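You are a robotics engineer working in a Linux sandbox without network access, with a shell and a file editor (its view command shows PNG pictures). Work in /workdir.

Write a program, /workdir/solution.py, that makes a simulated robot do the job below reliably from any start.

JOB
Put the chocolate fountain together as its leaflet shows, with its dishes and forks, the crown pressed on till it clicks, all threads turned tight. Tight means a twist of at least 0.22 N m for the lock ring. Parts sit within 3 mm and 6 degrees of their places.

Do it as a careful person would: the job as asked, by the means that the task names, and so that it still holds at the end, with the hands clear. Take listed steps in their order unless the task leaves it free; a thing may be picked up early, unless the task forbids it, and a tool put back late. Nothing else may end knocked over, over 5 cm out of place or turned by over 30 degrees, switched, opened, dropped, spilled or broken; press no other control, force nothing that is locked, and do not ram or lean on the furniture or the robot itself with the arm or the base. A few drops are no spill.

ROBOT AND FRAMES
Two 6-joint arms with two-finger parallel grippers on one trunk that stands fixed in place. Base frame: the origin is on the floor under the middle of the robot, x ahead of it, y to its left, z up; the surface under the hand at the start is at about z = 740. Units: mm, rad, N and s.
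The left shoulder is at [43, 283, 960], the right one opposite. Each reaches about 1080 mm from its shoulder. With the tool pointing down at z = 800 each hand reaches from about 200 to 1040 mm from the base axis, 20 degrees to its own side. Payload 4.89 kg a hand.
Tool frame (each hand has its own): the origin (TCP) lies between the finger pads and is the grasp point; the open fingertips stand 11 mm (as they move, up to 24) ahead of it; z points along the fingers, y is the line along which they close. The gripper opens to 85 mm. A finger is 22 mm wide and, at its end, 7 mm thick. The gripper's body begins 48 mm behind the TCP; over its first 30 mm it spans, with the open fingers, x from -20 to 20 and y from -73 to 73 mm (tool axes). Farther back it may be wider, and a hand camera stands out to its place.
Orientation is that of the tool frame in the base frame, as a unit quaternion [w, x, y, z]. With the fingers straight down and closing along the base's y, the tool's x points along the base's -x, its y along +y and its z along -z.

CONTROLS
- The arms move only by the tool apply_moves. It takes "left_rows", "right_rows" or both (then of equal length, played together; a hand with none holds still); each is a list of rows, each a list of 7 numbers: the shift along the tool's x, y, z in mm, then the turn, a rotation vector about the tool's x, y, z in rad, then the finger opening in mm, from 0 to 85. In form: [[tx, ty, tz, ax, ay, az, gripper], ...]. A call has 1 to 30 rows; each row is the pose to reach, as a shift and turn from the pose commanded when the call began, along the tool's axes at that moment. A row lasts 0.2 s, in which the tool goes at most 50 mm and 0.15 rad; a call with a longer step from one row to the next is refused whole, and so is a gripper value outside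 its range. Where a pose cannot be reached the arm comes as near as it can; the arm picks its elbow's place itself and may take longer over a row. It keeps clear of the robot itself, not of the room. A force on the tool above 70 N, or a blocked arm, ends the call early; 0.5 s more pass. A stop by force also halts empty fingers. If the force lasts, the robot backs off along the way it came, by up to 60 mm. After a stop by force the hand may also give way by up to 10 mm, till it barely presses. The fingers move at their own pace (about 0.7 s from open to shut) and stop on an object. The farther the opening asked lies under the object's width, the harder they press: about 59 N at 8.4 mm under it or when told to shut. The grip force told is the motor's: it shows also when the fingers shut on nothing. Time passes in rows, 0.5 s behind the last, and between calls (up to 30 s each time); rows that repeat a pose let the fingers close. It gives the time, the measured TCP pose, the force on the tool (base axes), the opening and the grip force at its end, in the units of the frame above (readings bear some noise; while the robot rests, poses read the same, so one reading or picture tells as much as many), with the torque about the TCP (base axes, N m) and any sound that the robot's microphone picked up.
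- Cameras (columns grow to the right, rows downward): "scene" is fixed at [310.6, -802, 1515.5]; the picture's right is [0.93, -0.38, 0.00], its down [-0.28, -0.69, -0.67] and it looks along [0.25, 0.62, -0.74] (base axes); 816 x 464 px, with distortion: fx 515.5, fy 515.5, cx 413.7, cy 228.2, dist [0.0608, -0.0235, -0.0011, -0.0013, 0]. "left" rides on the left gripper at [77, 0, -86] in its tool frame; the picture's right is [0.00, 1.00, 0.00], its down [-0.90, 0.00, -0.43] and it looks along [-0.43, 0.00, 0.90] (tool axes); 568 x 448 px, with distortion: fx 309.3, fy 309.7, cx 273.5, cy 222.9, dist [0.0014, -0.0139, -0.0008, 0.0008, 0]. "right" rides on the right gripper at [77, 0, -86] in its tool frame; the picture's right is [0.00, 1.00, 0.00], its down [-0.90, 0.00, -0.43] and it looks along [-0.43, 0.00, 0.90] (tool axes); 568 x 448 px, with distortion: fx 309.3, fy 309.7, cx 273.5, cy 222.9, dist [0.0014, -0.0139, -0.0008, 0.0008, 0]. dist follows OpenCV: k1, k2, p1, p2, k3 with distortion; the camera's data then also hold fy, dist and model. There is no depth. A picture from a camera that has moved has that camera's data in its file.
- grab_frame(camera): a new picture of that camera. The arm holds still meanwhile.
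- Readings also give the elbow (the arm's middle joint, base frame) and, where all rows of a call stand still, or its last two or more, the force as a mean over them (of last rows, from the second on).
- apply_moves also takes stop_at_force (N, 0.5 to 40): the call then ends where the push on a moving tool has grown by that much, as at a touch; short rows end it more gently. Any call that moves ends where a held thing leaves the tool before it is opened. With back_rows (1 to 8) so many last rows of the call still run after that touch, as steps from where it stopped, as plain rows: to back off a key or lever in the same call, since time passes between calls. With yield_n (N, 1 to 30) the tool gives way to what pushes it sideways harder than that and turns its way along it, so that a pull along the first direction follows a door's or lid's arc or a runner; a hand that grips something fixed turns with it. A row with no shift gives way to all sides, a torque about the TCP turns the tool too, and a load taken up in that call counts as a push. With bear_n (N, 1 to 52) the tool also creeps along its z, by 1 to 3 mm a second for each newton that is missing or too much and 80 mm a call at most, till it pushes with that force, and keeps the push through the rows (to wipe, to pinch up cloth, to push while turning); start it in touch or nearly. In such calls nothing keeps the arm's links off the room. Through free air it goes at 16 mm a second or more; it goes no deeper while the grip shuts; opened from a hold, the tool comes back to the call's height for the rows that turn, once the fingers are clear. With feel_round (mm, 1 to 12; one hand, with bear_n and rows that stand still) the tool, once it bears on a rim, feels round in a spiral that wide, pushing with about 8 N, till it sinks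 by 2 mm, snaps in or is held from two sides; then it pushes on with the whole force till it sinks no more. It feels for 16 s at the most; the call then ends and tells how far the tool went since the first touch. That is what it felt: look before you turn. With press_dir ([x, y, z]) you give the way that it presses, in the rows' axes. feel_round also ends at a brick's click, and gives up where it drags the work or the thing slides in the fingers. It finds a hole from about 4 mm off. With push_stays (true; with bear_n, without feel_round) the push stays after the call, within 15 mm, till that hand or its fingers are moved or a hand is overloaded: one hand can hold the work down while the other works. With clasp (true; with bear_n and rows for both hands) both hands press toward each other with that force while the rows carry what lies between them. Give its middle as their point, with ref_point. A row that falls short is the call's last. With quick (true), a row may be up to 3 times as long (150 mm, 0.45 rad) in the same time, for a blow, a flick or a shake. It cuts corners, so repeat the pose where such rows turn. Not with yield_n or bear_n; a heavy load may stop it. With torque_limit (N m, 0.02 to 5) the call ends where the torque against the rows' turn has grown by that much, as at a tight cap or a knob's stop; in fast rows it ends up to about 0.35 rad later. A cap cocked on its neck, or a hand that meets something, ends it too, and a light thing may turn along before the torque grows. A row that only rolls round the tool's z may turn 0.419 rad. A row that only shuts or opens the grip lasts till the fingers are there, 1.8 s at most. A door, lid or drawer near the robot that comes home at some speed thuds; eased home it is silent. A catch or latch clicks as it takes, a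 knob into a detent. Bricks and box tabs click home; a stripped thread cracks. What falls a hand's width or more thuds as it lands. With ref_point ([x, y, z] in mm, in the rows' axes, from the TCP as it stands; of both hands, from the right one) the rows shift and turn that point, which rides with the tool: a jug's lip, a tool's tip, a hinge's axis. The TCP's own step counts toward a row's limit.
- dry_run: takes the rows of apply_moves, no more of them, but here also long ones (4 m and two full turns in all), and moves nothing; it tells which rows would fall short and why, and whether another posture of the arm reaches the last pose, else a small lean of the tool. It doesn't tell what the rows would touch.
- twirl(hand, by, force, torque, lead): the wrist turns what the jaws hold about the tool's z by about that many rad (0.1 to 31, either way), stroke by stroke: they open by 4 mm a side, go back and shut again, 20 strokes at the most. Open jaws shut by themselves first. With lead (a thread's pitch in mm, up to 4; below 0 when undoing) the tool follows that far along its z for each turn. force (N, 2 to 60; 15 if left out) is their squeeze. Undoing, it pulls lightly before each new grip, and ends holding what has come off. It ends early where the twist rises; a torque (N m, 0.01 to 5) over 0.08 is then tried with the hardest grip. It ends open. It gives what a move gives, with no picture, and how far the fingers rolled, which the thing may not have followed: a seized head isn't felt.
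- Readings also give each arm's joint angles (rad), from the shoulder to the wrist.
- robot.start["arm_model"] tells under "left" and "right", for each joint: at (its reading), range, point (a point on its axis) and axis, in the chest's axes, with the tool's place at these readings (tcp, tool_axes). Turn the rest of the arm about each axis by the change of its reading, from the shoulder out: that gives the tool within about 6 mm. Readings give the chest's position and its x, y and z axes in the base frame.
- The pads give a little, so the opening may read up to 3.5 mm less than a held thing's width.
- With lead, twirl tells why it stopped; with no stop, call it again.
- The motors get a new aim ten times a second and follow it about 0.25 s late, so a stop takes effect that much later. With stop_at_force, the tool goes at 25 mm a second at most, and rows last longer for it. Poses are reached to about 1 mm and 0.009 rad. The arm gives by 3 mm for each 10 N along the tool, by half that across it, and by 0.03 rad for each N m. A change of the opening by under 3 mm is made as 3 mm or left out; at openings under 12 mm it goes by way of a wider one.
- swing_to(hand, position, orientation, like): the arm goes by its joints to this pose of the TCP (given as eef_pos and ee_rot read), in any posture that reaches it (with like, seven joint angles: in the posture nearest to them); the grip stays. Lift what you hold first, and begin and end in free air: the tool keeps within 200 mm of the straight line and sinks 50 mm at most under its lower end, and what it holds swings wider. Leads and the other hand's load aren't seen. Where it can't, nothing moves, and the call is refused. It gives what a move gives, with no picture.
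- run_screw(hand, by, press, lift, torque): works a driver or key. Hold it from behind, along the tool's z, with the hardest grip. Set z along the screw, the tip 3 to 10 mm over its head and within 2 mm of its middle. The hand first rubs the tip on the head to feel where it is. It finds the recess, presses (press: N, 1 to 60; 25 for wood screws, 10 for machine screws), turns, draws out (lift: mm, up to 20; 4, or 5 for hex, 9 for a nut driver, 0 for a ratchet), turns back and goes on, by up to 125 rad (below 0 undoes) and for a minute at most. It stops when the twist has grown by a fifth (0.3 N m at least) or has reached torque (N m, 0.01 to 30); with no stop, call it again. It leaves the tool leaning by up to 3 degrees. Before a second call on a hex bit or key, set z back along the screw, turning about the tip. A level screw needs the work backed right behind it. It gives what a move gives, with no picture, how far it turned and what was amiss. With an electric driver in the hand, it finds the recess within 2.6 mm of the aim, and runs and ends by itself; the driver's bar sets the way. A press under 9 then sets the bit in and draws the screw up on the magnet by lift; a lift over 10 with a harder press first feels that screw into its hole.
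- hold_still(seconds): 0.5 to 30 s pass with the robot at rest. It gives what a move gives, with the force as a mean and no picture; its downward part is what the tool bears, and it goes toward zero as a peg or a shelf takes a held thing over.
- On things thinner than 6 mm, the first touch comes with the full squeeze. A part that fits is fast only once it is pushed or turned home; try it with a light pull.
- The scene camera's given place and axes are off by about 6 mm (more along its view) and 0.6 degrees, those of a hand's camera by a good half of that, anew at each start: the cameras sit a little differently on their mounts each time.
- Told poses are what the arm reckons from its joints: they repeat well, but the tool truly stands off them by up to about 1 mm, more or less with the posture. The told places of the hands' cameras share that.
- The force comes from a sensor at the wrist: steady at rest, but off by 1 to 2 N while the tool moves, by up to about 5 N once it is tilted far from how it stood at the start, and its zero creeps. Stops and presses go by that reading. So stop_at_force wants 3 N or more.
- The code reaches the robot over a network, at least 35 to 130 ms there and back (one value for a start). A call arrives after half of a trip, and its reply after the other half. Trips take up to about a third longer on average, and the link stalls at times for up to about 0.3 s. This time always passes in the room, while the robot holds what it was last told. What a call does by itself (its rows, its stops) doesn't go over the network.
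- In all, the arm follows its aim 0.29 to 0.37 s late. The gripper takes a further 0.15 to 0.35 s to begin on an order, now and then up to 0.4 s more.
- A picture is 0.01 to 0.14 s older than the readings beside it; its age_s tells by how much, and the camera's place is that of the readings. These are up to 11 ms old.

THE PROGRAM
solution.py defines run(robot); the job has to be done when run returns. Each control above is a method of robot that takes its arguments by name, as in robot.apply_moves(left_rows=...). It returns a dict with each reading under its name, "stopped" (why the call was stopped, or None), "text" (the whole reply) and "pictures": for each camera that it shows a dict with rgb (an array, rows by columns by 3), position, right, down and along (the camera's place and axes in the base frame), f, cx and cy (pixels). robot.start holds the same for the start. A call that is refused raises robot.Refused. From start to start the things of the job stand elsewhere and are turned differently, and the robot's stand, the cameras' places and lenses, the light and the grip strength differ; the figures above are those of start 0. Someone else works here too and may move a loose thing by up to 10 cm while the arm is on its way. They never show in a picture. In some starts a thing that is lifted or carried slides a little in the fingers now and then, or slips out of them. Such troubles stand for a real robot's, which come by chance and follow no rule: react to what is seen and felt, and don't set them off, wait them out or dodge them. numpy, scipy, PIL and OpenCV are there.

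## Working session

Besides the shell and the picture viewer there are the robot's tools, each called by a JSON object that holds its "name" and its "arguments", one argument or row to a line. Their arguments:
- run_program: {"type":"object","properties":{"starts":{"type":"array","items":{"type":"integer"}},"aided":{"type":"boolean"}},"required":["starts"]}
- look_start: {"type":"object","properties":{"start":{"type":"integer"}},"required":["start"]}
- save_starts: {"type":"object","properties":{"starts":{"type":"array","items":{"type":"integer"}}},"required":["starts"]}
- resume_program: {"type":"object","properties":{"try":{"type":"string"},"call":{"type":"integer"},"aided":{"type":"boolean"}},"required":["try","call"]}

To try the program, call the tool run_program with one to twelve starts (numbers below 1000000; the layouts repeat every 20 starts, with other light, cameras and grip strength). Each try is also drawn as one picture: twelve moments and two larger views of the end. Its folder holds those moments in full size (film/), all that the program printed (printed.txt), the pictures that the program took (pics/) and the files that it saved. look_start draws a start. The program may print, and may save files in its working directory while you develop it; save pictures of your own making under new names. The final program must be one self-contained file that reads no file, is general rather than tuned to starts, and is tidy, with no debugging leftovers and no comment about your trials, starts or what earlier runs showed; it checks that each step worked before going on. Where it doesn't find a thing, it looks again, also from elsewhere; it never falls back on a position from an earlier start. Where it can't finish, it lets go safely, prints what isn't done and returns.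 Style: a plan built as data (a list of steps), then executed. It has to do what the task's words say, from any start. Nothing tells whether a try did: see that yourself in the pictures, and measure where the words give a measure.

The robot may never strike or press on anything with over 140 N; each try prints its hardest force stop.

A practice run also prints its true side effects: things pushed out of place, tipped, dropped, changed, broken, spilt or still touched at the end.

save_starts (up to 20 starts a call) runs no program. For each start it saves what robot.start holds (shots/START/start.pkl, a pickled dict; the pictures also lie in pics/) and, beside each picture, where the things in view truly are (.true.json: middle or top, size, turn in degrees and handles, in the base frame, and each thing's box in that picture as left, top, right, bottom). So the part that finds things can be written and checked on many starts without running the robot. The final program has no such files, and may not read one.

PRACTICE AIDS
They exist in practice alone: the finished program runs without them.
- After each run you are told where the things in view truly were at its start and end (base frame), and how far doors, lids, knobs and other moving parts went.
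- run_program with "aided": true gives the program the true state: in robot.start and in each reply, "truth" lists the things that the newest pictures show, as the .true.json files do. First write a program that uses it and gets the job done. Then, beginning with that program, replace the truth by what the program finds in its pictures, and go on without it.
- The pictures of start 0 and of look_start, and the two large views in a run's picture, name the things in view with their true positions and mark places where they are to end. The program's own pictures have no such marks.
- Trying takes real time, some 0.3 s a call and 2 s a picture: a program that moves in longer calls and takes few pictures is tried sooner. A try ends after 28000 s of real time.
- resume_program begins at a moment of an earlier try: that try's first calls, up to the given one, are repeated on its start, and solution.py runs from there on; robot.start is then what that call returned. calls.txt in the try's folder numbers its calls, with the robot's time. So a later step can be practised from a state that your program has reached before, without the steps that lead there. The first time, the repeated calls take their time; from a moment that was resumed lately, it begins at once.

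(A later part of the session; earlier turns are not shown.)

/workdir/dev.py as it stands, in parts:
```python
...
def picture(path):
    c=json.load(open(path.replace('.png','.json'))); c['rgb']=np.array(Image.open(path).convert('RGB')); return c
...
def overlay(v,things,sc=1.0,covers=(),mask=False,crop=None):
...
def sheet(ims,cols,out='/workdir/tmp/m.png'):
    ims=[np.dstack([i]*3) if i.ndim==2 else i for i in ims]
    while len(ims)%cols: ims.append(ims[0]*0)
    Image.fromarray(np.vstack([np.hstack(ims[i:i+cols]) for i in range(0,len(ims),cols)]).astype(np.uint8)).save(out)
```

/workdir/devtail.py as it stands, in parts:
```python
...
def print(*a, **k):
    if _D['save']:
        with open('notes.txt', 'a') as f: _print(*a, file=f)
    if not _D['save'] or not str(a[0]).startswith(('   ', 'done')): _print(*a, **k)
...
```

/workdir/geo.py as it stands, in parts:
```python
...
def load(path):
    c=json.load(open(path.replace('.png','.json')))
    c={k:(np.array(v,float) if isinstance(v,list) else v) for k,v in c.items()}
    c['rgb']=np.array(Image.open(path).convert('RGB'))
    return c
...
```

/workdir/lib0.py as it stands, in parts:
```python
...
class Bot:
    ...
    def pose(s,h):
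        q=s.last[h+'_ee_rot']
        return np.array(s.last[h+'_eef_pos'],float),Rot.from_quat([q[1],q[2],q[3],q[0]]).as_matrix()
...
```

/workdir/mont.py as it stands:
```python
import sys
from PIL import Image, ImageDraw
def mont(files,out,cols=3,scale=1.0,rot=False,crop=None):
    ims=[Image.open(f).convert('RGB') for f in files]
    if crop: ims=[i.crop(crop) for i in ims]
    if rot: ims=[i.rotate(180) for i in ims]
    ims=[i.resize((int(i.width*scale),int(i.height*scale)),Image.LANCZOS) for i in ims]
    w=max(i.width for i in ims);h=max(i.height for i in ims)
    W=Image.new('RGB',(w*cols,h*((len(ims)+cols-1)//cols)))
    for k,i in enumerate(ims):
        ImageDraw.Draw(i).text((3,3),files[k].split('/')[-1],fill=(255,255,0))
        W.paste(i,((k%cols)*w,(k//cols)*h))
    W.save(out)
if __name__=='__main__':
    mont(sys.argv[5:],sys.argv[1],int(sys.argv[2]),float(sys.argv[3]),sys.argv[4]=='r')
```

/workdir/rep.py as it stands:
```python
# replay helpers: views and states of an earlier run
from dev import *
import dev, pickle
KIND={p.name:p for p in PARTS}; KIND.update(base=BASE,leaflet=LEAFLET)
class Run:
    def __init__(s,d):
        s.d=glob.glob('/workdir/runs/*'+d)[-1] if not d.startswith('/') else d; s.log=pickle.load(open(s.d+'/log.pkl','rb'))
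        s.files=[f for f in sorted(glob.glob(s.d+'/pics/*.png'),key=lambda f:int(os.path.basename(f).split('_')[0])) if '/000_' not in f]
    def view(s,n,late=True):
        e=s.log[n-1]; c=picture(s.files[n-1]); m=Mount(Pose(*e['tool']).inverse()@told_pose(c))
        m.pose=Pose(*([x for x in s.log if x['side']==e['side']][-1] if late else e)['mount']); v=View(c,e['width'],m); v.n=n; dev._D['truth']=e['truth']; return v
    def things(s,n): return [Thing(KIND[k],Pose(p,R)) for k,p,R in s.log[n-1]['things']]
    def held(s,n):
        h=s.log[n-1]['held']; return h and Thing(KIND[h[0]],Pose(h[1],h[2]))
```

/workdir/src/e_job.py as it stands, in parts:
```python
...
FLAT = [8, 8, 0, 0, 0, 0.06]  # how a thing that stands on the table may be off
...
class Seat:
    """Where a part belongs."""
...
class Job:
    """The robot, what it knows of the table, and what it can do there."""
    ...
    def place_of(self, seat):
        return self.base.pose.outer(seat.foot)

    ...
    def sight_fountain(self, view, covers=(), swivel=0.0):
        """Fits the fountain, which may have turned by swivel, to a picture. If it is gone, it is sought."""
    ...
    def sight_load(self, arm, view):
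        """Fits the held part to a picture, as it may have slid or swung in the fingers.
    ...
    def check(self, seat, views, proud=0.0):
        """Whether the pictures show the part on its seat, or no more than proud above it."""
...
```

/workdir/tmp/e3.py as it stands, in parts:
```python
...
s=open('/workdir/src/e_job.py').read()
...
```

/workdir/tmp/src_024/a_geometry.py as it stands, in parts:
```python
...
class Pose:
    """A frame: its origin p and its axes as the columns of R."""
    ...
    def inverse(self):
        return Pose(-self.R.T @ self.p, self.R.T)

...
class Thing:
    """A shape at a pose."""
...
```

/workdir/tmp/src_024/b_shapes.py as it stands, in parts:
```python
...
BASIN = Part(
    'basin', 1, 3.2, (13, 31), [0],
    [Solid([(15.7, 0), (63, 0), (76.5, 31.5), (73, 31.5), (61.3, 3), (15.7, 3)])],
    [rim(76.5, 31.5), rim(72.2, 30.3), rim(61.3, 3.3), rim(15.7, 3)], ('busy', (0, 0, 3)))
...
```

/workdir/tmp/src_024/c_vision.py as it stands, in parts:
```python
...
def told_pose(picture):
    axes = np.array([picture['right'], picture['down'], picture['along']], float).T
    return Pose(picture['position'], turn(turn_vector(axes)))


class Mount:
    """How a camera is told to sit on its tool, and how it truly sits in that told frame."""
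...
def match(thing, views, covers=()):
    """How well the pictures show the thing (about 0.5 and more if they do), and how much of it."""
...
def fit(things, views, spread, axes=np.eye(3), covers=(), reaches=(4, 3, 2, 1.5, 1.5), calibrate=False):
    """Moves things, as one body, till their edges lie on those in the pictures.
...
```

View /workdir/tmp/m.png

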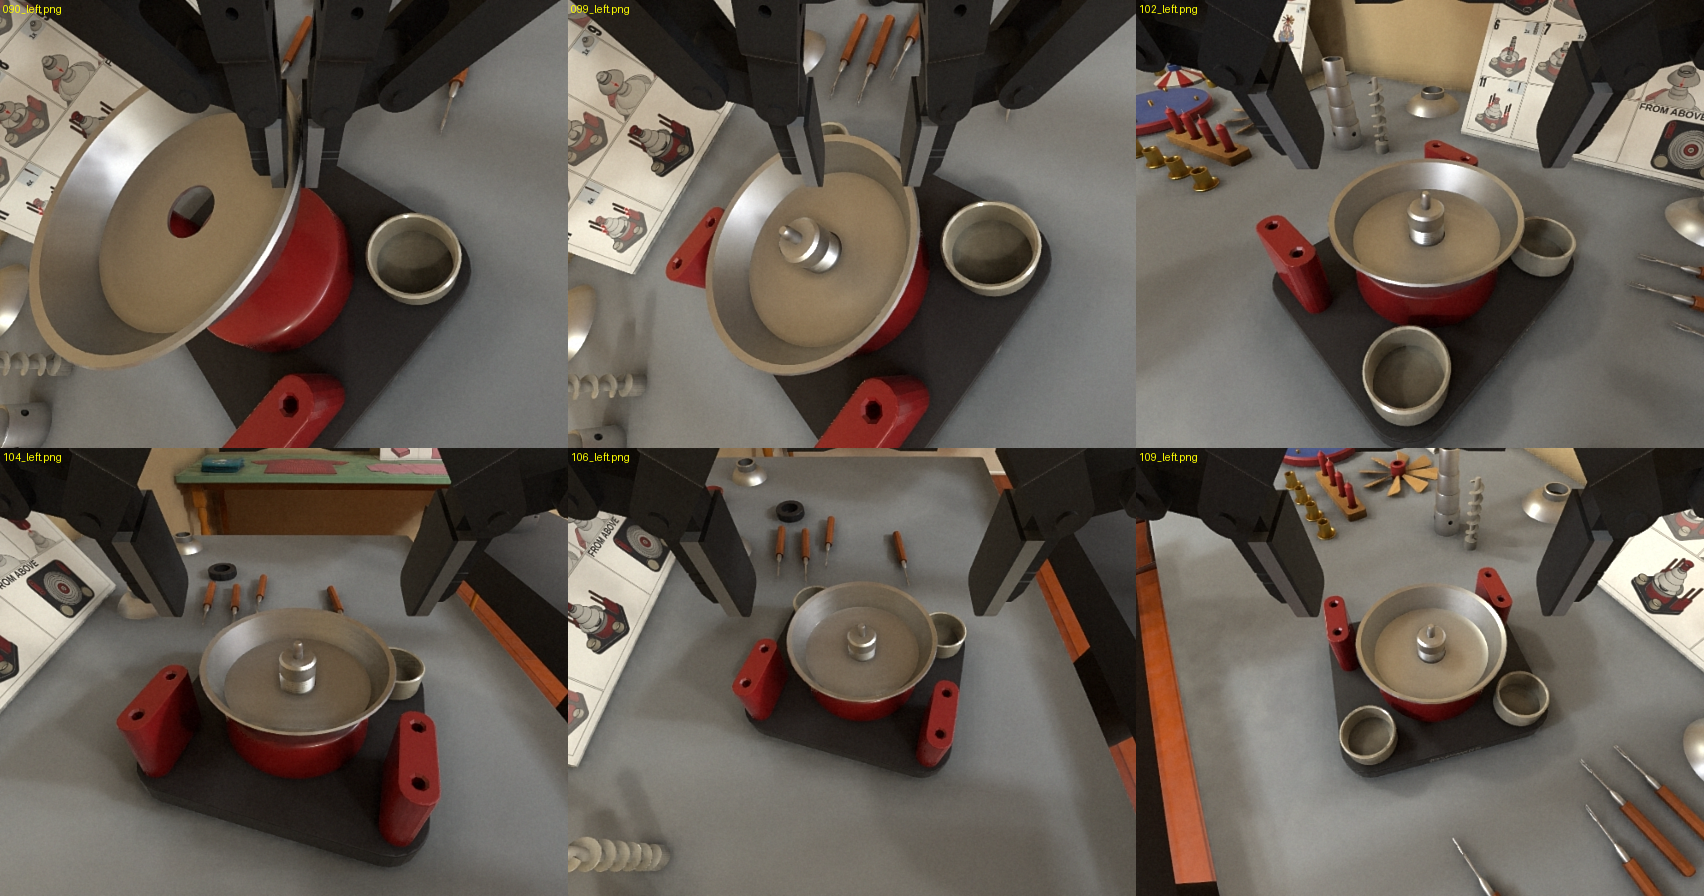

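{"name": "run_program", "arguments": {
  "starts": [351,353,354,357],
  "aided": true
}}

```text
start 351: the program ran to its end; ended at 747 s after 322 calls; force stops 0; side effects: none; picture: runs/028_start351/film.png
truly, at the start (base frame, mm): fountain base middle [601.0, -105.0, 794.0], turned -178.0 degrees; dip dish middle [750.0, -604.0, 757.0], turned 176.0 degrees; dip dish middle [474.0, -341.0, 757.0], turned -161.0 degrees; steel basin middle [604.0, 137.0, 756.0], turned -110.0 degrees; plastic auger middle [800.0, 17.0, 797.0], turned -104.0 degrees; steel tower middle [803.0, -128.0, 806.0], turned -119.0 degrees; large tier middle [803.0, 156.0, 757.0], turned 109.0 degrees; medium tier middle [801.0, -270.0, 756.0], turned -84.0 degrees; small tier middle [548.0, -548.0, 755.0], turned 140.0 degrees; dipping fork middle [547.0, -320.0, 746.0], turned 178.0 degrees; dipping fork middle [615.0, -327.0, 746.0], turned -175.0 degrees; dipping fork middle [661.0, -330.0, 746.0], turned -179.0 degrees; dipping fork middle [720.0, -340.0, 746.0], turned 177.0 degrees; lock ring middle [768.0, -475.0, 747.0], turned -17.0 degrees; fountain crown middle [865.0, -471.0, 752.0], turned -33.0 degrees; candle cup middle [578.0, 283.0, 753.0], turned 0.0 degrees
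truly, at the end (base frame, mm): fountain base middle [600.0, -105.0, 794.0], turned -178.0 degrees; dip dish middle [515.0, -40.0, 773.0], turned 173.0 degrees; dip dish middle [681.0, -34.0, 773.0], turned -116.0 degrees; steel basin middle [600.0, -105.0, 818.0], turned -105.0 degrees; plastic auger middle [600.0, -105.0, 891.0], turned -103.0 degrees; steel tower middle [600.0, -105.0, 885.0], turned -119.0 degrees; large tier middle [600.0, -105.0, 858.0], turned 109.0 degrees; medium tier middle [600.0, -104.0, 889.0], turned -68.0 degrees; small tier middle [600.0, -104.0, 918.0], turned 141.0 degrees; dipping fork middle [697.0, -183.0, 834.0], turned 42.0 degrees; dipping fork middle [507.0, -146.0, 834.0], turned -26.0 degrees; dipping fork middle [509.0, -188.0, 834.0], turned -14.0 degrees; dipping fork middle [695.0, -140.0, 834.0], turned -109.0 degrees; lock ring middle [600.0, -105.0, 812.0], turned -22.0 degrees; fountain crown middle [600.0, -105.0, 953.0], turned -33.0 degrees
  the fork does not go onto its seat
  the fork does not go onto its seat

start 353: the program ran to its end; ended at 708 s after 276 calls; force stops 0; side effects: none; picture: runs/028_start353/film.png
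truly, at the start (base frame, mm): fountain base middle [484.0, 77.0, 794.0], turned -16.0 degrees; dip dish middle [740.0, 13.0, 757.0], turned -174.0 degrees; dip dish middle [482.0, -369.0, 757.0], turned -72.0 degrees; steel basin middle [547.0, 313.0, 756.0], turned -89.0 degrees; plastic auger middle [678.0, 272.0, 797.0], turned -66.0 degrees; steel tower middle [671.0, 337.0, 806.0], turned -17.0 degrees; large tier middle [884.0, 292.0, 757.0], turned -7.0 degrees; medium tier middle [718.0, -179.0, 756.0], turned -177.0 degrees; small tier middle [719.0, -424.0, 755.0], turned -100.0 degrees; dipping fork middle [415.0, -153.0, 746.0], turned -173.0 degrees; dipping fork middle [539.0, -197.0, 746.0], turned -180.0 degrees; dipping fork middle [576.0, -161.0, 746.0], turned -173.0 degrees; dipping fork middle [620.0, -169.0, 746.0], turned -174.0 degrees; lock ring middle [616.0, -285.0, 747.0], turned -155.0 degrees; fountain crown middle [767.0, -319.0, 752.0], turned -26.0 degrees; short red candle middle [546.0, 466.0, 771.0], turned -90.0 degrees
truly, at the end (base frame, mm): fountain base middle [483.0, 77.0, 794.0], turned -16.0 degrees; dip dish middle [543.0, -12.0, 773.0], turned -99.0 degrees; dip dish middle [385.0, 35.0, 773.0], turned -42.0 degrees; steel basin middle [483.0, 76.0, 818.0], turned -88.0 degrees; plastic auger middle [483.0, 77.0, 891.0], turned -65.0 degrees; steel tower middle [483.0, 77.0, 885.0], turned -15.0 degrees; large tier middle [482.0, 78.0, 858.0], turned -11.0 degrees; medium tier middle [483.0, 78.0, 889.0], turned -162.0 degrees; small tier middle [482.0, 77.0, 918.0], turned -101.0 degrees; dipping fork middle [415.0, 180.0, 834.0], turned 50.0 degrees; dipping fork middle [403.0, 139.0, 834.0], turned 43.0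 degrees; dipping fork middle [584.0, 87.0, 834.0], turned 126.0 degrees; dipping fork middle [595.0, 127.0, 834.0], turned -55.0 degrees; lock ring middle [483.0, 77.0, 812.0], turned -81.0 degrees; fountain crown middle [483.0, 77.0, 953.0], turned -25.0 degrees

start 354: the program ran to its end; ended at 634 s after 262 calls; force stops 0; side effects: none; picture: runs/028_start354/film.png
truly, at the start (base frame, mm): fountain base middle [651.0, 13.0, 794.0], turned -98.0 degrees; dip dish middle [804.0, -302.0, 757.0], turned -73.0 degrees; dip dish middle [586.0, -454.0, 757.0], turned -30.0 degrees; steel basin middle [601.0, 248.0, 756.0], turned -89.0 degrees; plastic auger middle [758.0, 231.0, 797.0], turned -52.0 degrees; steel tower middle [839.0, 211.0, 806.0], turned 39.0 degrees; large tier middle [866.0, 318.0, 757.0], turned -90.0 degrees; medium tier middle [402.0, -171.0, 756.0], turned 22.0 degrees; small tier middle [810.0, -186.0, 755.0], turned -16.0 degrees; dipping fork middle [524.0, -207.0, 746.0], turned 154.0 degrees; dipping fork middle [621.0, -215.0, 746.0], turned 167.0 degrees; dipping fork middle [679.0, -221.0, 746.0], turned 178.0 degrees; dipping fork middle [728.0, -217.0, 746.0], turned 169.0 degrees; lock ring middle [773.0, -410.0, 747.0], turned -80.0 degrees; fountain crown middle [908.0, -380.0, 752.0], turned -16.0 degrees; candle cup middle [578.0, 383.0, 753.0], turned 0.0 degrees
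truly, at the end (base frame, mm): fountain base middle [651.0, 13.0, 794.0], turned -98.0 degrees; dip dish middle [571.0, -59.0, 773.0], turned -42.0 degrees; dip dish middle [595.0, 105.0, 773.0], turned -60.0 degrees; steel basin middle [650.0, 12.0, 818.0], turned -91.0 degrees; plastic auger middle [650.0, 13.0, 891.0], turned -52.0 degrees; steel tower middle [650.0, 13.0, 885.0], turned 39.0 degrees; large tier middle [650.0, 14.0, 858.0], turned -90.0 degrees; medium tier middle [650.0, 14.0, 889.0], turned 35.0 degrees; small tier middle [651.0, 13.0, 918.0], turned -16.0 degrees; dipping fork middle [743.0, 95.0, 834.0], turned -42.0 degrees; dipping fork middle [702.0, 101.0, 834.0], turned -30.0 degrees; dipping fork middle [674.0, -86.0, 834.0], turned 27.0 degrees; dipping fork middle [716.0, -92.0, 834.0], turned 17.0 degrees; lock ring middle [651.0, 13.0, 812.0], turned -47.0 degrees; fountain crown middle [650.0, 13.0, 953.0], turned -15.0 degrees
  the dish is not where it was

start 357: the program ran to its end; ended at 642 s after 259 calls; force stops 0; side effects: none; picture: runs/028_start357/film.png
truly, at the start (base frame, mm): fountain base middle [457.0, 12.0, 794.0], turned -96.0 degrees; dip dish middle [610.0, -479.0, 757.0], turned 155.0 degrees; dip dish middle [435.0, -376.0, 757.0], turned -105.0 degrees; steel basin middle [603.0, 278.0, 756.0], turned -101.0 degrees; plastic auger middle [655.0, 86.0, 797.0], turned -70.0 degrees; steel tower middle [716.0, -51.0, 806.0], turned 177.0 degrees; large tier middle [848.0, 262.0, 757.0], turned -17.0 degrees; medium tier middle [738.0, -182.0, 756.0], turned -91.0 degrees; small tier middle [690.0, -293.0, 755.0], turned -98.0 degrees; dipping fork middle [391.0, -209.0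, 746.0], turned 160.0 degrees; dipping fork middle [462.0, -221.0, 746.0], turned 178.0 degrees; dipping fork middle [498.0, -222.0, 746.0], turned -179.0 degrees; dipping fork middle [577.0, -254.0, 746.0], turned 168.0 degrees; lock ring middle [823.0, -377.0, 747.0], turned 42.0 degrees; fountain crown middle [766.0, -463.0, 752.0], turned -102.0 degrees; short red candle middle [546.0, 416.0, 771.0], turned -90.0 degrees
truly, at the end (base frame, mm): fountain base middle [457.0, 12.0, 794.0], turned -96.0 degrees; dip dish middle [398.0, 101.0, 773.0], turned 125.0 degrees; dip dish middle [380.0, -64.0, 773.0], turned -60.0 degrees; steel basin middle [456.0, 12.0, 818.0], turned -98.0 degrees; steel tower middle [456.0, 12.0, 885.0], turned 178.0 degrees; large tier middle [456.0, 11.0, 858.0], turned -32.0 degrees; medium tier middle [456.0, 13.0, 889.0], turned -91.0 degrees; small tier middle [456.0, 12.0, 918.0], turned -99.0 degrees; dipping fork middle [484.0, -86.0, 834.0], turned 23.0 degrees; dipping fork middle [526.0, -91.0, 834.0], turned 26.0 degrees; dipping fork middle [505.0, 101.0, 834.0], turned -61.0 degrees; dipping fork middle [546.0, 97.0, 834.0], turned -58.0 degrees; fountain crown middle [456.0, 12.0, 953.0], turned -101.0 degrees
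```

```bash
cd /workdir; cat dev.py; cat tmp/offjob.py; cat py; cat runs/027_start353/pics/090_left.json; ls runs/027_start353/pics/*.png | xargs -n1 basename | head -32 | tr '\n' ' '; grep -n -A12 -E "choice.*(547|54[0-9]\.)" runs/028_start353/notes.txt | head -40
```

```text
# offline helpers
import json,glob,sys,time,os
import numpy as np, cv2
from PIL import Image
np.set_printoptions(precision=2,suppress=True,linewidth=200)
exec(''.join(open(f).read() for f in sorted(glob.glob('/workdir/src/*.py')))+open('/workdir/devtail.py').read())
_D['save']=False; _D['keep']=True
_c,_s=np.cos(0.444),np.sin(0.444)
NOM=Pose([76.8,0,-85.5],np.array([[0,1,0],[-_c,0,-_s],[-_s,0,_c]]).T)
def picture(path):
    c=json.load(open(path.replace('.png','.json'))); c['rgb']=np.array(Image.open(path).convert('RGB')); return c
def view(path,mount,opening=85):
    c=picture(path)
    v=View(c,opening,mount); v.path=path; return v
def survey(s):
    d=glob.glob('/workdir/runs/0[01][09]_start%d'%(100+s))[0]
    F=[f for f in sorted(glob.glob(d+'/pics/*.png')) if '000_' not in f]
    M={'left':Mount(NOM),'right':Mount(NOM)}
    V=[view(f,M['left' if 'left' in f else 'right']) for f in F]
    T={}
    for tag,w,tr in json.load(open(d+'/seen.json')):
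        for t in tr or []: T[(t['name'],tuple(t['centre']))]=t
    return V,list(T.values()),M
def overlay(v,things,sc=1.0,covers=(),mask=False,crop=None):
    im=v.rgb.astype(np.uint8).copy()
    if mask: im[v.free_depth<500]=im[v.free_depth<500]//2+np.array([0,0,70],np.uint8)
    im=cv2.resize(im,None,fx=sc,fy=sc,interpolation=cv2.INTER_CUBIC); c=None
    for t in things:
        P,_,_=v.edges_of(t,[x for x in covers if x is not t])
        for p in v.project(P): cv2.circle(im,tuple(np.round(((p+.5)*sc-.5)*4).astype(int)),2,(0,255,0),-1,cv2.LINE_AA,2)
    if crop:
        m=(v.project(things[0].middle[None])[0]+.5)*sc; im=cv2.getRectSubPix(im,(crop,crop),(float(m[0]),float(m[1])))
    return im[::-1,::-1]
def sheet(ims,cols,out='/workdir/tmp/m.png'):
    ims=[np.dstack([i]*3) if i.ndim==2 else i for i in ims]
    while len(ims)%cols: ims.append(ims[0]*0)
    Image.fromarray(np.vstack([np.hstack(ims[i:i+cols]) for i in range(0,len(ims),cols)]).astype(np.uint8)).save(out)
from rep import *
import solution as S
def offjob(name, n=None):
    r=Run(name); start=pickle.load(open(glob.glob('/workdir/shots/*/start.pkl')[0],'rb'))
    class R: pass
    rb=R(); rb.start=start; rb.Refused=RuntimeError
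    job=Job(rb); n=n or len(r.log)
    things=r.things(n)
    job.base=things[0]; job.leaflets=[t for t in things if t.shape is LEAFLET]
    k=things.index(job.leaflets[0]); job.fitted={i:t for i,t in enumerate(things[1:k])}; job.loose=things[k+len(job.leaflets):]
    views=[r.view(i) for i in range(1,17)]
    job.corners[:,0]=find_front(views), min(t.pose.p[0] for t in job.leaflets)+195
    job.clutter=find_clutter(views, r.things(17), *job.corners); job.surveyed=True
    return r,job
def truthing(r,name,n=None):
    for e in r.log[::-1]:
        for t in e['truth'] or []:
            if t['name']==name: return t
#!/bin/bash
PYTHONPATH=/workdir:$PYTHONPATH exec python3 "$@"
{"position": [348.2, 88.9, 986.1], "right": [0.8013, 0.4555, 0.3879], "down": [0.3044, -0.8686, 0.3912], "along": [0.515, -0.1953, -0.8347], "f": 309.3, "cx": 273.5, "cy": 222.9, "fy": 309.7, "dist": [0.0014, -0.0139, -0.0008, 0.0008, 0], "model": "radial", "age_s": 0.048}000_left.png 000_right.png 000_scene.png 004_left.png 006_left.png 009_left.png 011_left.png 014_left.png 016_left.png 019_left.png 022_left.png 026_right.png 028_right.png 031_right.png 033_right.png 036_right.png 038_right.png 041_right.png 044_right.png 047_right.png 050_right.png 055_right.png 061_right.png 064_right.png 067_right.png 072_right.png 078_right.png 082_left.png 085_left.png 090_left.png 099_left.png 102_left.png 61:    choice 0.49 left [546.4 312.4 755.7] [-1.   0.   0.4]
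62-    TOOLDIFF [-1.2  0.2 -0.3]
63-    sight basin 0.28 [-0.3 -0.3 -0. ] [(0.27, array([-0.3, -0.3, -0. ]))] | err [-0.9 -0.8 -0.3] tilt 0 0.0 #25
64-    review auger 0.25 0.82 [-0.8 -0.1 -0. ]
65-    review tower 0.3 0.56 [-1.2  0.1 -0. ]
66-    TOOLDIFF [-1.6  0.  -0.9]
67-    sight basin 0.2 [-0.4 -0.2 -0. ] [(0.2, array([-0.2, -0.2, -0. ]))] | err [-1.3 -1.1 -0.3] tilt 0 0.0 #26
68-    grip 6.0 3.2 [-1.  -0.1  0.6]
69-    TOOLDIFF [-1.6  0.1 -0.6]
70-    load [0.42, 0.41, 0.4, 0.35, 0.4] moved [ 2.  -0.5  0.4] [0.2 0.  0.1] | err [-1.   0.1 -1.3] tilt 1 0.4 #27
71-    fountain 0.56 0.38 [-1.1  0.5 -0. ] -0.2
72-    said t=166 [417.3  38.6 862.1] w 6.0 F [4.3, 0.5, -2.4] ['stopped in row 11 (left hand): the force on the tool changed by as much as was asked; ']
73-    down [ 1.4  0.1 24.8]xargs: basename: terminated by signal 13
```

```bash
cd /workdir; sed -n 70,84p runs/028_start353/notes.txt; cat > tmp/r353.py <<'E'
from rep import *
def files(d): return [f for f in sorted(glob.glob('/workdir/runs/'+d+'/pics/*.png')) if '/000_' not in f]
def calib(d, base):
    F=files(d); M={}
    for side,fs in (('left',F[:8]),('right',F[8:16])):
        c=picture(glob.glob('/workdir/runs/'+d+'/pics/000_%s.png'%side)[0])
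        ref=Run('028_start'+d[-3:]); e=[x for x in ref.log if x['side']==side][0]
        told=Pose(*e['tool']).inverse()@told_pose(picture(ref.files[e['n']-1]))
        M[side]=Mount(told)
        V=[view(f,M[side]) for f in fs]
        fit([base],V,FLAT,reaches=(10,8,6,4,3,2,1.5,1.5),calibrate=True)
        print(side,match(base,V),base.pose.p,M[side].pose.p)
    return F,M
if __name__=='__main__':
    ref=Run('028_start353'); T=ref.things(27); base=T[0]; dishes=T[1:3]
    F,M=calib('027_start353',base)
    P='/workdir/runs/027_start353/pics/%s.png'
    v=view(P%'090_left',M['left'],6)
    class R: pass
    rb=R(); rb.start=pickle.load(open(glob.glob('/workdir/shots/*/start.pkl')[0],'rb'))
    job=Job(rb); job.base=base; job.fitted={0:dishes[0],1:dishes[1]}
    arm=job.arms[0]; arm.held=ref.held(27)
    t=job.sight_load(arm,v); b0=base.pose
    job.sight_fountain(v,[t]); print(base.pose.p, t.pose.p)
    ims=[overlay(v,[t,base],covers=[t,base])]
    v2=view(P%'099_left',M['left'],33); vs=[view(P%n,M['left']) for n in('102_left','104_left')]
    for vv in ([v2],vs):
      for off in ([0,0,0],[3,0,0],[0,3,0],[-3,0,0],[0,-3,0],[0,0,3],[0,0,-3]):
        seat=Seat(BASIN,(0,0,62),46); job.fitted[seat]=Thing(BASIN,Pose(job.place_of(seat)+off)); print(off,job.check(seat,vv))
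    ims.append(overlay(v2,[job.fitted[seat],base],covers=job.fountain))
    ims.append(overlay(vs[0],[job.fitted[seat],base],covers=job.fountain))
    sheet(ims,3)
E
cd tmp; ../py r353.py
```

```text
    load [0.42, 0.41, 0.4, 0.35, 0.4] moved [ 2.  -0.5  0.4] [0.2 0.  0.1] | err [-1.   0.1 -1.3] tilt 1 0.4 #27
    fountain 0.56 0.38 [-1.1  0.5 -0. ] -0.2
    said t=166 [417.3  38.6 862.1] w 6.0 F [4.3, 0.5, -2.4] ['stopped in row 11 (left hand): the force on the tool changed by as much as was asked; ']
    down [ 1.4  0.1 24.8]
    said t=188 [418.1  37.7 836.6] w 6.5 F [-3.6, 8.2, 10.5] ['the left tool went since the first touch: [0.8, -0.6, -0.9]']
    said t=190 [418.1  37.6 836.6] w 6.0 F [-1.5, 4.1, 3.0] ['stopped in row 2 (left hand): the force on the tool changed by as much as was asked; ']
    down [ 3.6 -1.7  1.2]
    TOOLDIFF [-1.3 -0.2 -0.7]
    check basin 0.27 [ 3.8 -1.5 -0.4] 3.8 | err [ 2.3 -1.2 -0.7] tilt 0 3.8 #28
    TOOLDIFF [-1.6  1.2  0.2]
    check basin 0.25 [ 2.9 -2.  -2.5] 2.3 | err [ 1.7 -1.2 -2.8] tilt 0 2.3 #30
done: basin over the boss
    choice 0.98 right [ 615.2 -285.3  746.7] [ 0.5 -0.   0. ]
    sight lock ring 0.34 [0.3 0.2 0. ] [(0.35, array([0.3, 0.2, 0. ]))] | err [-0.5 -0.1 -0.3] tilt 0 0.0 #31
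    sight lock ring 0.33 [-0.1 -0.2 -0. ] [(0.33, array([-0.1, -0.2,  0. ]))] | err [-0.6 -0.3 -0.3] tilt 0 0.0 #32
left (0.617730671540449, 6.088722126254482) [482.   77.2 740. ] [ 0.  -1.5 -1.4]
right (0.6337509324900019, 5.0371369021793075) [483.4  76.8 740. ] [-0.5 -4.   5.2]
    load [0.42, 0.41, 0.4, 0.29, 0.41] moved [ 1.2 -0.4 -0.4] [ 0.2 -0.1 -0. ]
    fountain 0.58 0.37 [-1.4  0.1 -0. ] -0.1
[482.   76.9 740. ] [479.4  76.7 871.1]
    check basin 0.46 [ 0.4 -0.5 -0.7] 0.1
[0, 0, 0] True
    check basin 0.35 [ 2.9 -0.6 -1. ] 1.6
[3, 0, 0] True
    check basin 0.45 [ 0.1 -0.3 -0.5] 0.6
[0, 3, 0] True
    check basin 0.5 [-0.1 -0.4 -0.9] 0.7
[-3, 0, 0] True
    check basin 0.46 [ 0.4 -0.5 -0.7] 0.1
[0, -3, 0] True
    check basin 0.46 [ 0.3 -0.4 -0.6] 0.2
[0, 0, 3] True
    check basin 0.5 [ 0.1 -0.4 -1. ] 0.8
[0, 0, -3] True
    check basin 0.38 [-0.3 -0.5 -0.2] 0.5
[0, 0, 0] True
    check basin 0.39 [-0.  -0.6  0. ] 0.3
[3, 0, 0] True
    check basin 0.38 [-0.  -0.2 -0.2] 0.7
[0, 3, 0] True
    check basin 0.39 [-0.5 -0.7 -0.1] 0.5
[-3, 0, 0] True
    check basin 0.39 [-0.1 -0.8  0.1] 0.2
[0, -3, 0] True
    check basin 0.38 [-0.1 -0.7  0.1] 0.2
[0, 0, 3] True
    check basin 0.39 [-0.3 -0.5 -0.3] 0.7
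[0, 0, -3] True
```

View /workdir/tmp/m.png

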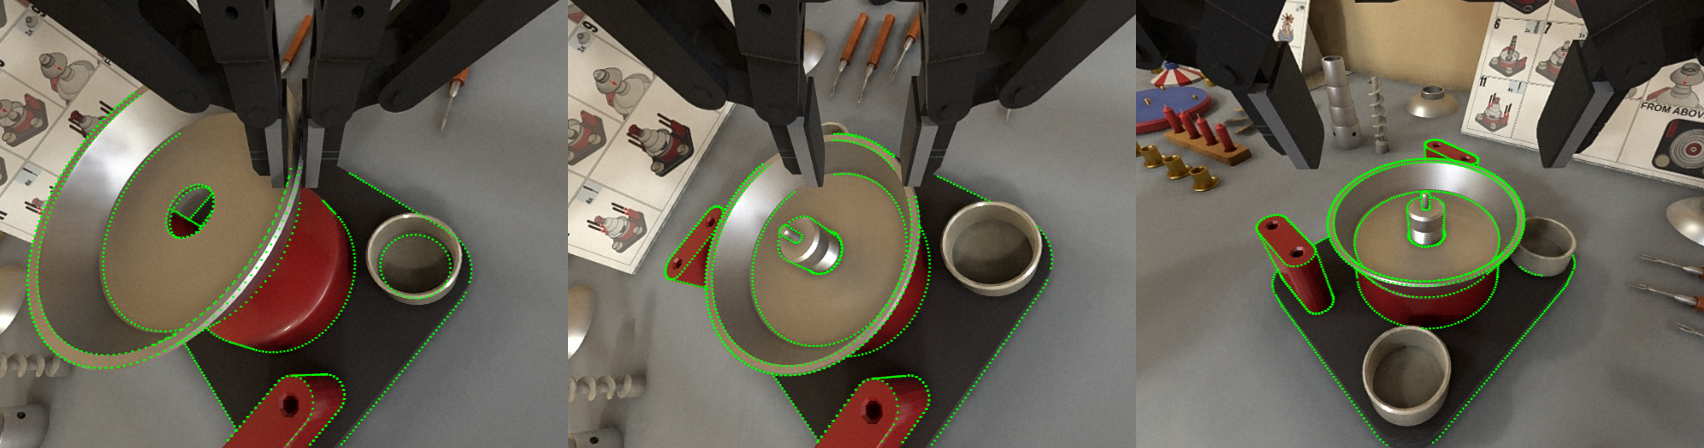

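```bash
cd /workdir; ls runs/027_start357/pics/*.png | xargs -n1 basename | sed -n 17,40p | tr '\n' ' '; echo; sed -n 1,60p runs/028_start357/notes.txt | cut -c1-200 | tail -36; F=$(ls runs/027_start357/pics/*.png | sed -n 19,30p); python3 mont.py tmp/m.png 4 0.75 r $F
```

```text
038_right.png 041_right.png 044_right.png 047_right.png 050_right.png 066_right.png 069_right.png 072_right.png 075_right.png 081_right.png 085_right.png 087_right.png 090_right.png 097_right.png 100_right.png 102_right.png 106_right.png 110_right.png 116_right.png 119_right.png 122_right.png 132_right.png 134_right.png 136_right.png 
    found medium tier 0.46 [ 737.4 -183.   756. ] 0.0 | err [-0.6 -1.  -0. ] tilt 0 0.0
    found large tier 0.44 [847.2 261.5 757. ] 0.0 | err [-0.8 -0.5 -0. ] tilt 0 0.0
    found basin 0.42 [602.6 278.  755.7] 0.0
    found fork 0.39 [ 497.5 -221.3  746.3] 1.57 | err [-0.5  0.7  0.3] tilt 90 90.0
    found fork 0.38 [ 390.4 -209.   746.3] 1.57 | err [-0.6 -0.   0.3] tilt 90 90.0
    found crown 0.38 [ 766.1 -463.7  752.4] 0.0 | err [ 0.1 -0.7  0.4] tilt 0 0.0
    found fork 0.37 [ 460.8 -220.9  746.3] 1.57 | err [-1.2  0.1  0.3] tilt 90 90.0
    found small tier 0.37 [ 689.8 -292.9  755. ] 0.0 | err [-0.2  0.1 -0. ] tilt 0 0.0
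    found fork 0.32 [ 575.5 -253.6  746.3] 1.57 | err [-1.5  0.4  0.3] tilt 90 90.0
    found tower 0.28 [716.1 -51.1 805.8] 0.0 | err [ 0.1 -0.1 -0.2] tilt 0 0.0
    found auger 0.25 [654.8  85.6 797. ] 0.0 | err [-0.2 -0.4 -0. ] tilt 0 0.0
done: find the base and the parts
    choice 0.11 right [ 608.7 -479.3  757.5] [-0.3 -0.   0. ]
    sight dish 0.49 [ 1.   0.4 -0. ] [(0.5, array([ 1.1,  0.4, -0. ]))] | err [-0.3  0.1  0.5] tilt 0 0.0 #17
    sight dish 0.45 [-0.   0.1 -0. ] [(0.45, array([-0.,  0., -0.]))] | err [-0.3  0.2  0.5] tilt 0 0.0 #18
    grip 55.3 56.0 [ 0.3 -0.9  1. ]
    load [0.59, 0.57, 0.57, 0.56, 0.51] moved [-0.6 -0.3 -0.1] [ 0.1  0.  -0. ] | err [ 0.4  0.3 -0.1] tilt 0 0.2 #19
    fountain 0.53 0.17 [-0.7 -0.4 -0. ] -0.0
    said t=117 [397.9 101.3 790.5] w 55.3 F [0.0, -0.1, 1.5] ['stopped in row 7 (right hand): the force on the tool changed by as much as was asked; ']
    down [ 0.1  0.  -0.2]
    down [ 0.1  0.  -0.2]
    check dish 0.72 [ 0.1 -0.4 -0.6] 0.4 | err [-0.3 -0.3 -0.1] tilt 0 0.4 #20
done: dish 1 into its well
    choice 0.09 right [ 434.1 -376.6  757.5] [-0.3 -0.   0. ]
    sight dish 0.48 [ 0.8  0.1 -0. ] [(0.48, array([ 0.8,  0.1, -0. ]))] | err [-0.1 -0.5  0.5] tilt 0 0.0 #21
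    sight dish 0.39 [ 0.2  0.1 -0. ] [(0.39, array([ 0.2,  0.1, -0. ]))] | err [ 0.1 -0.4  0.5] tilt 0 0.0 #22
    grip 56.0 56.0 [-0.9 -0.1 -0.3]
    load [0.62, 0.6, 0.6, 0.58, 0.56] moved [-0.3 -0.3  0.6] [ 0.1  0.1 -0. ] | err [ 0.4 -0.2  0.3] tilt 0 0.1 #23
    fountain 0.52 0.17 [0.7 0.6 0. ] 0.0
    said t=141 [379.1 -64.  789.7] w 56.0 F [0.4, 0.3, 1.0] ['stopped in row 8 (right hand): the force on the tool changed by as much as was asked; ']
    down [-0.  -0.  -0.4]
    down [-0.  -0.  -0.4]
    check dish 0.7 [-0.6 -0.2 -0.4] 0.3 | err [-0.2  0.2  0.1] tilt 0 0.3 #24
done: dish 2 into its well
    choice 0.43 left [602.6 278.  755.7] [-0.8  0.   0.4]
    sight basin 0.31 [ 0.1 -0.1 -0. ] [(0.31, array([ 0.1, -0.1, -0. ]))] | err [-0.2 -0.1 -0.3] tilt 0 0.0 #25
```

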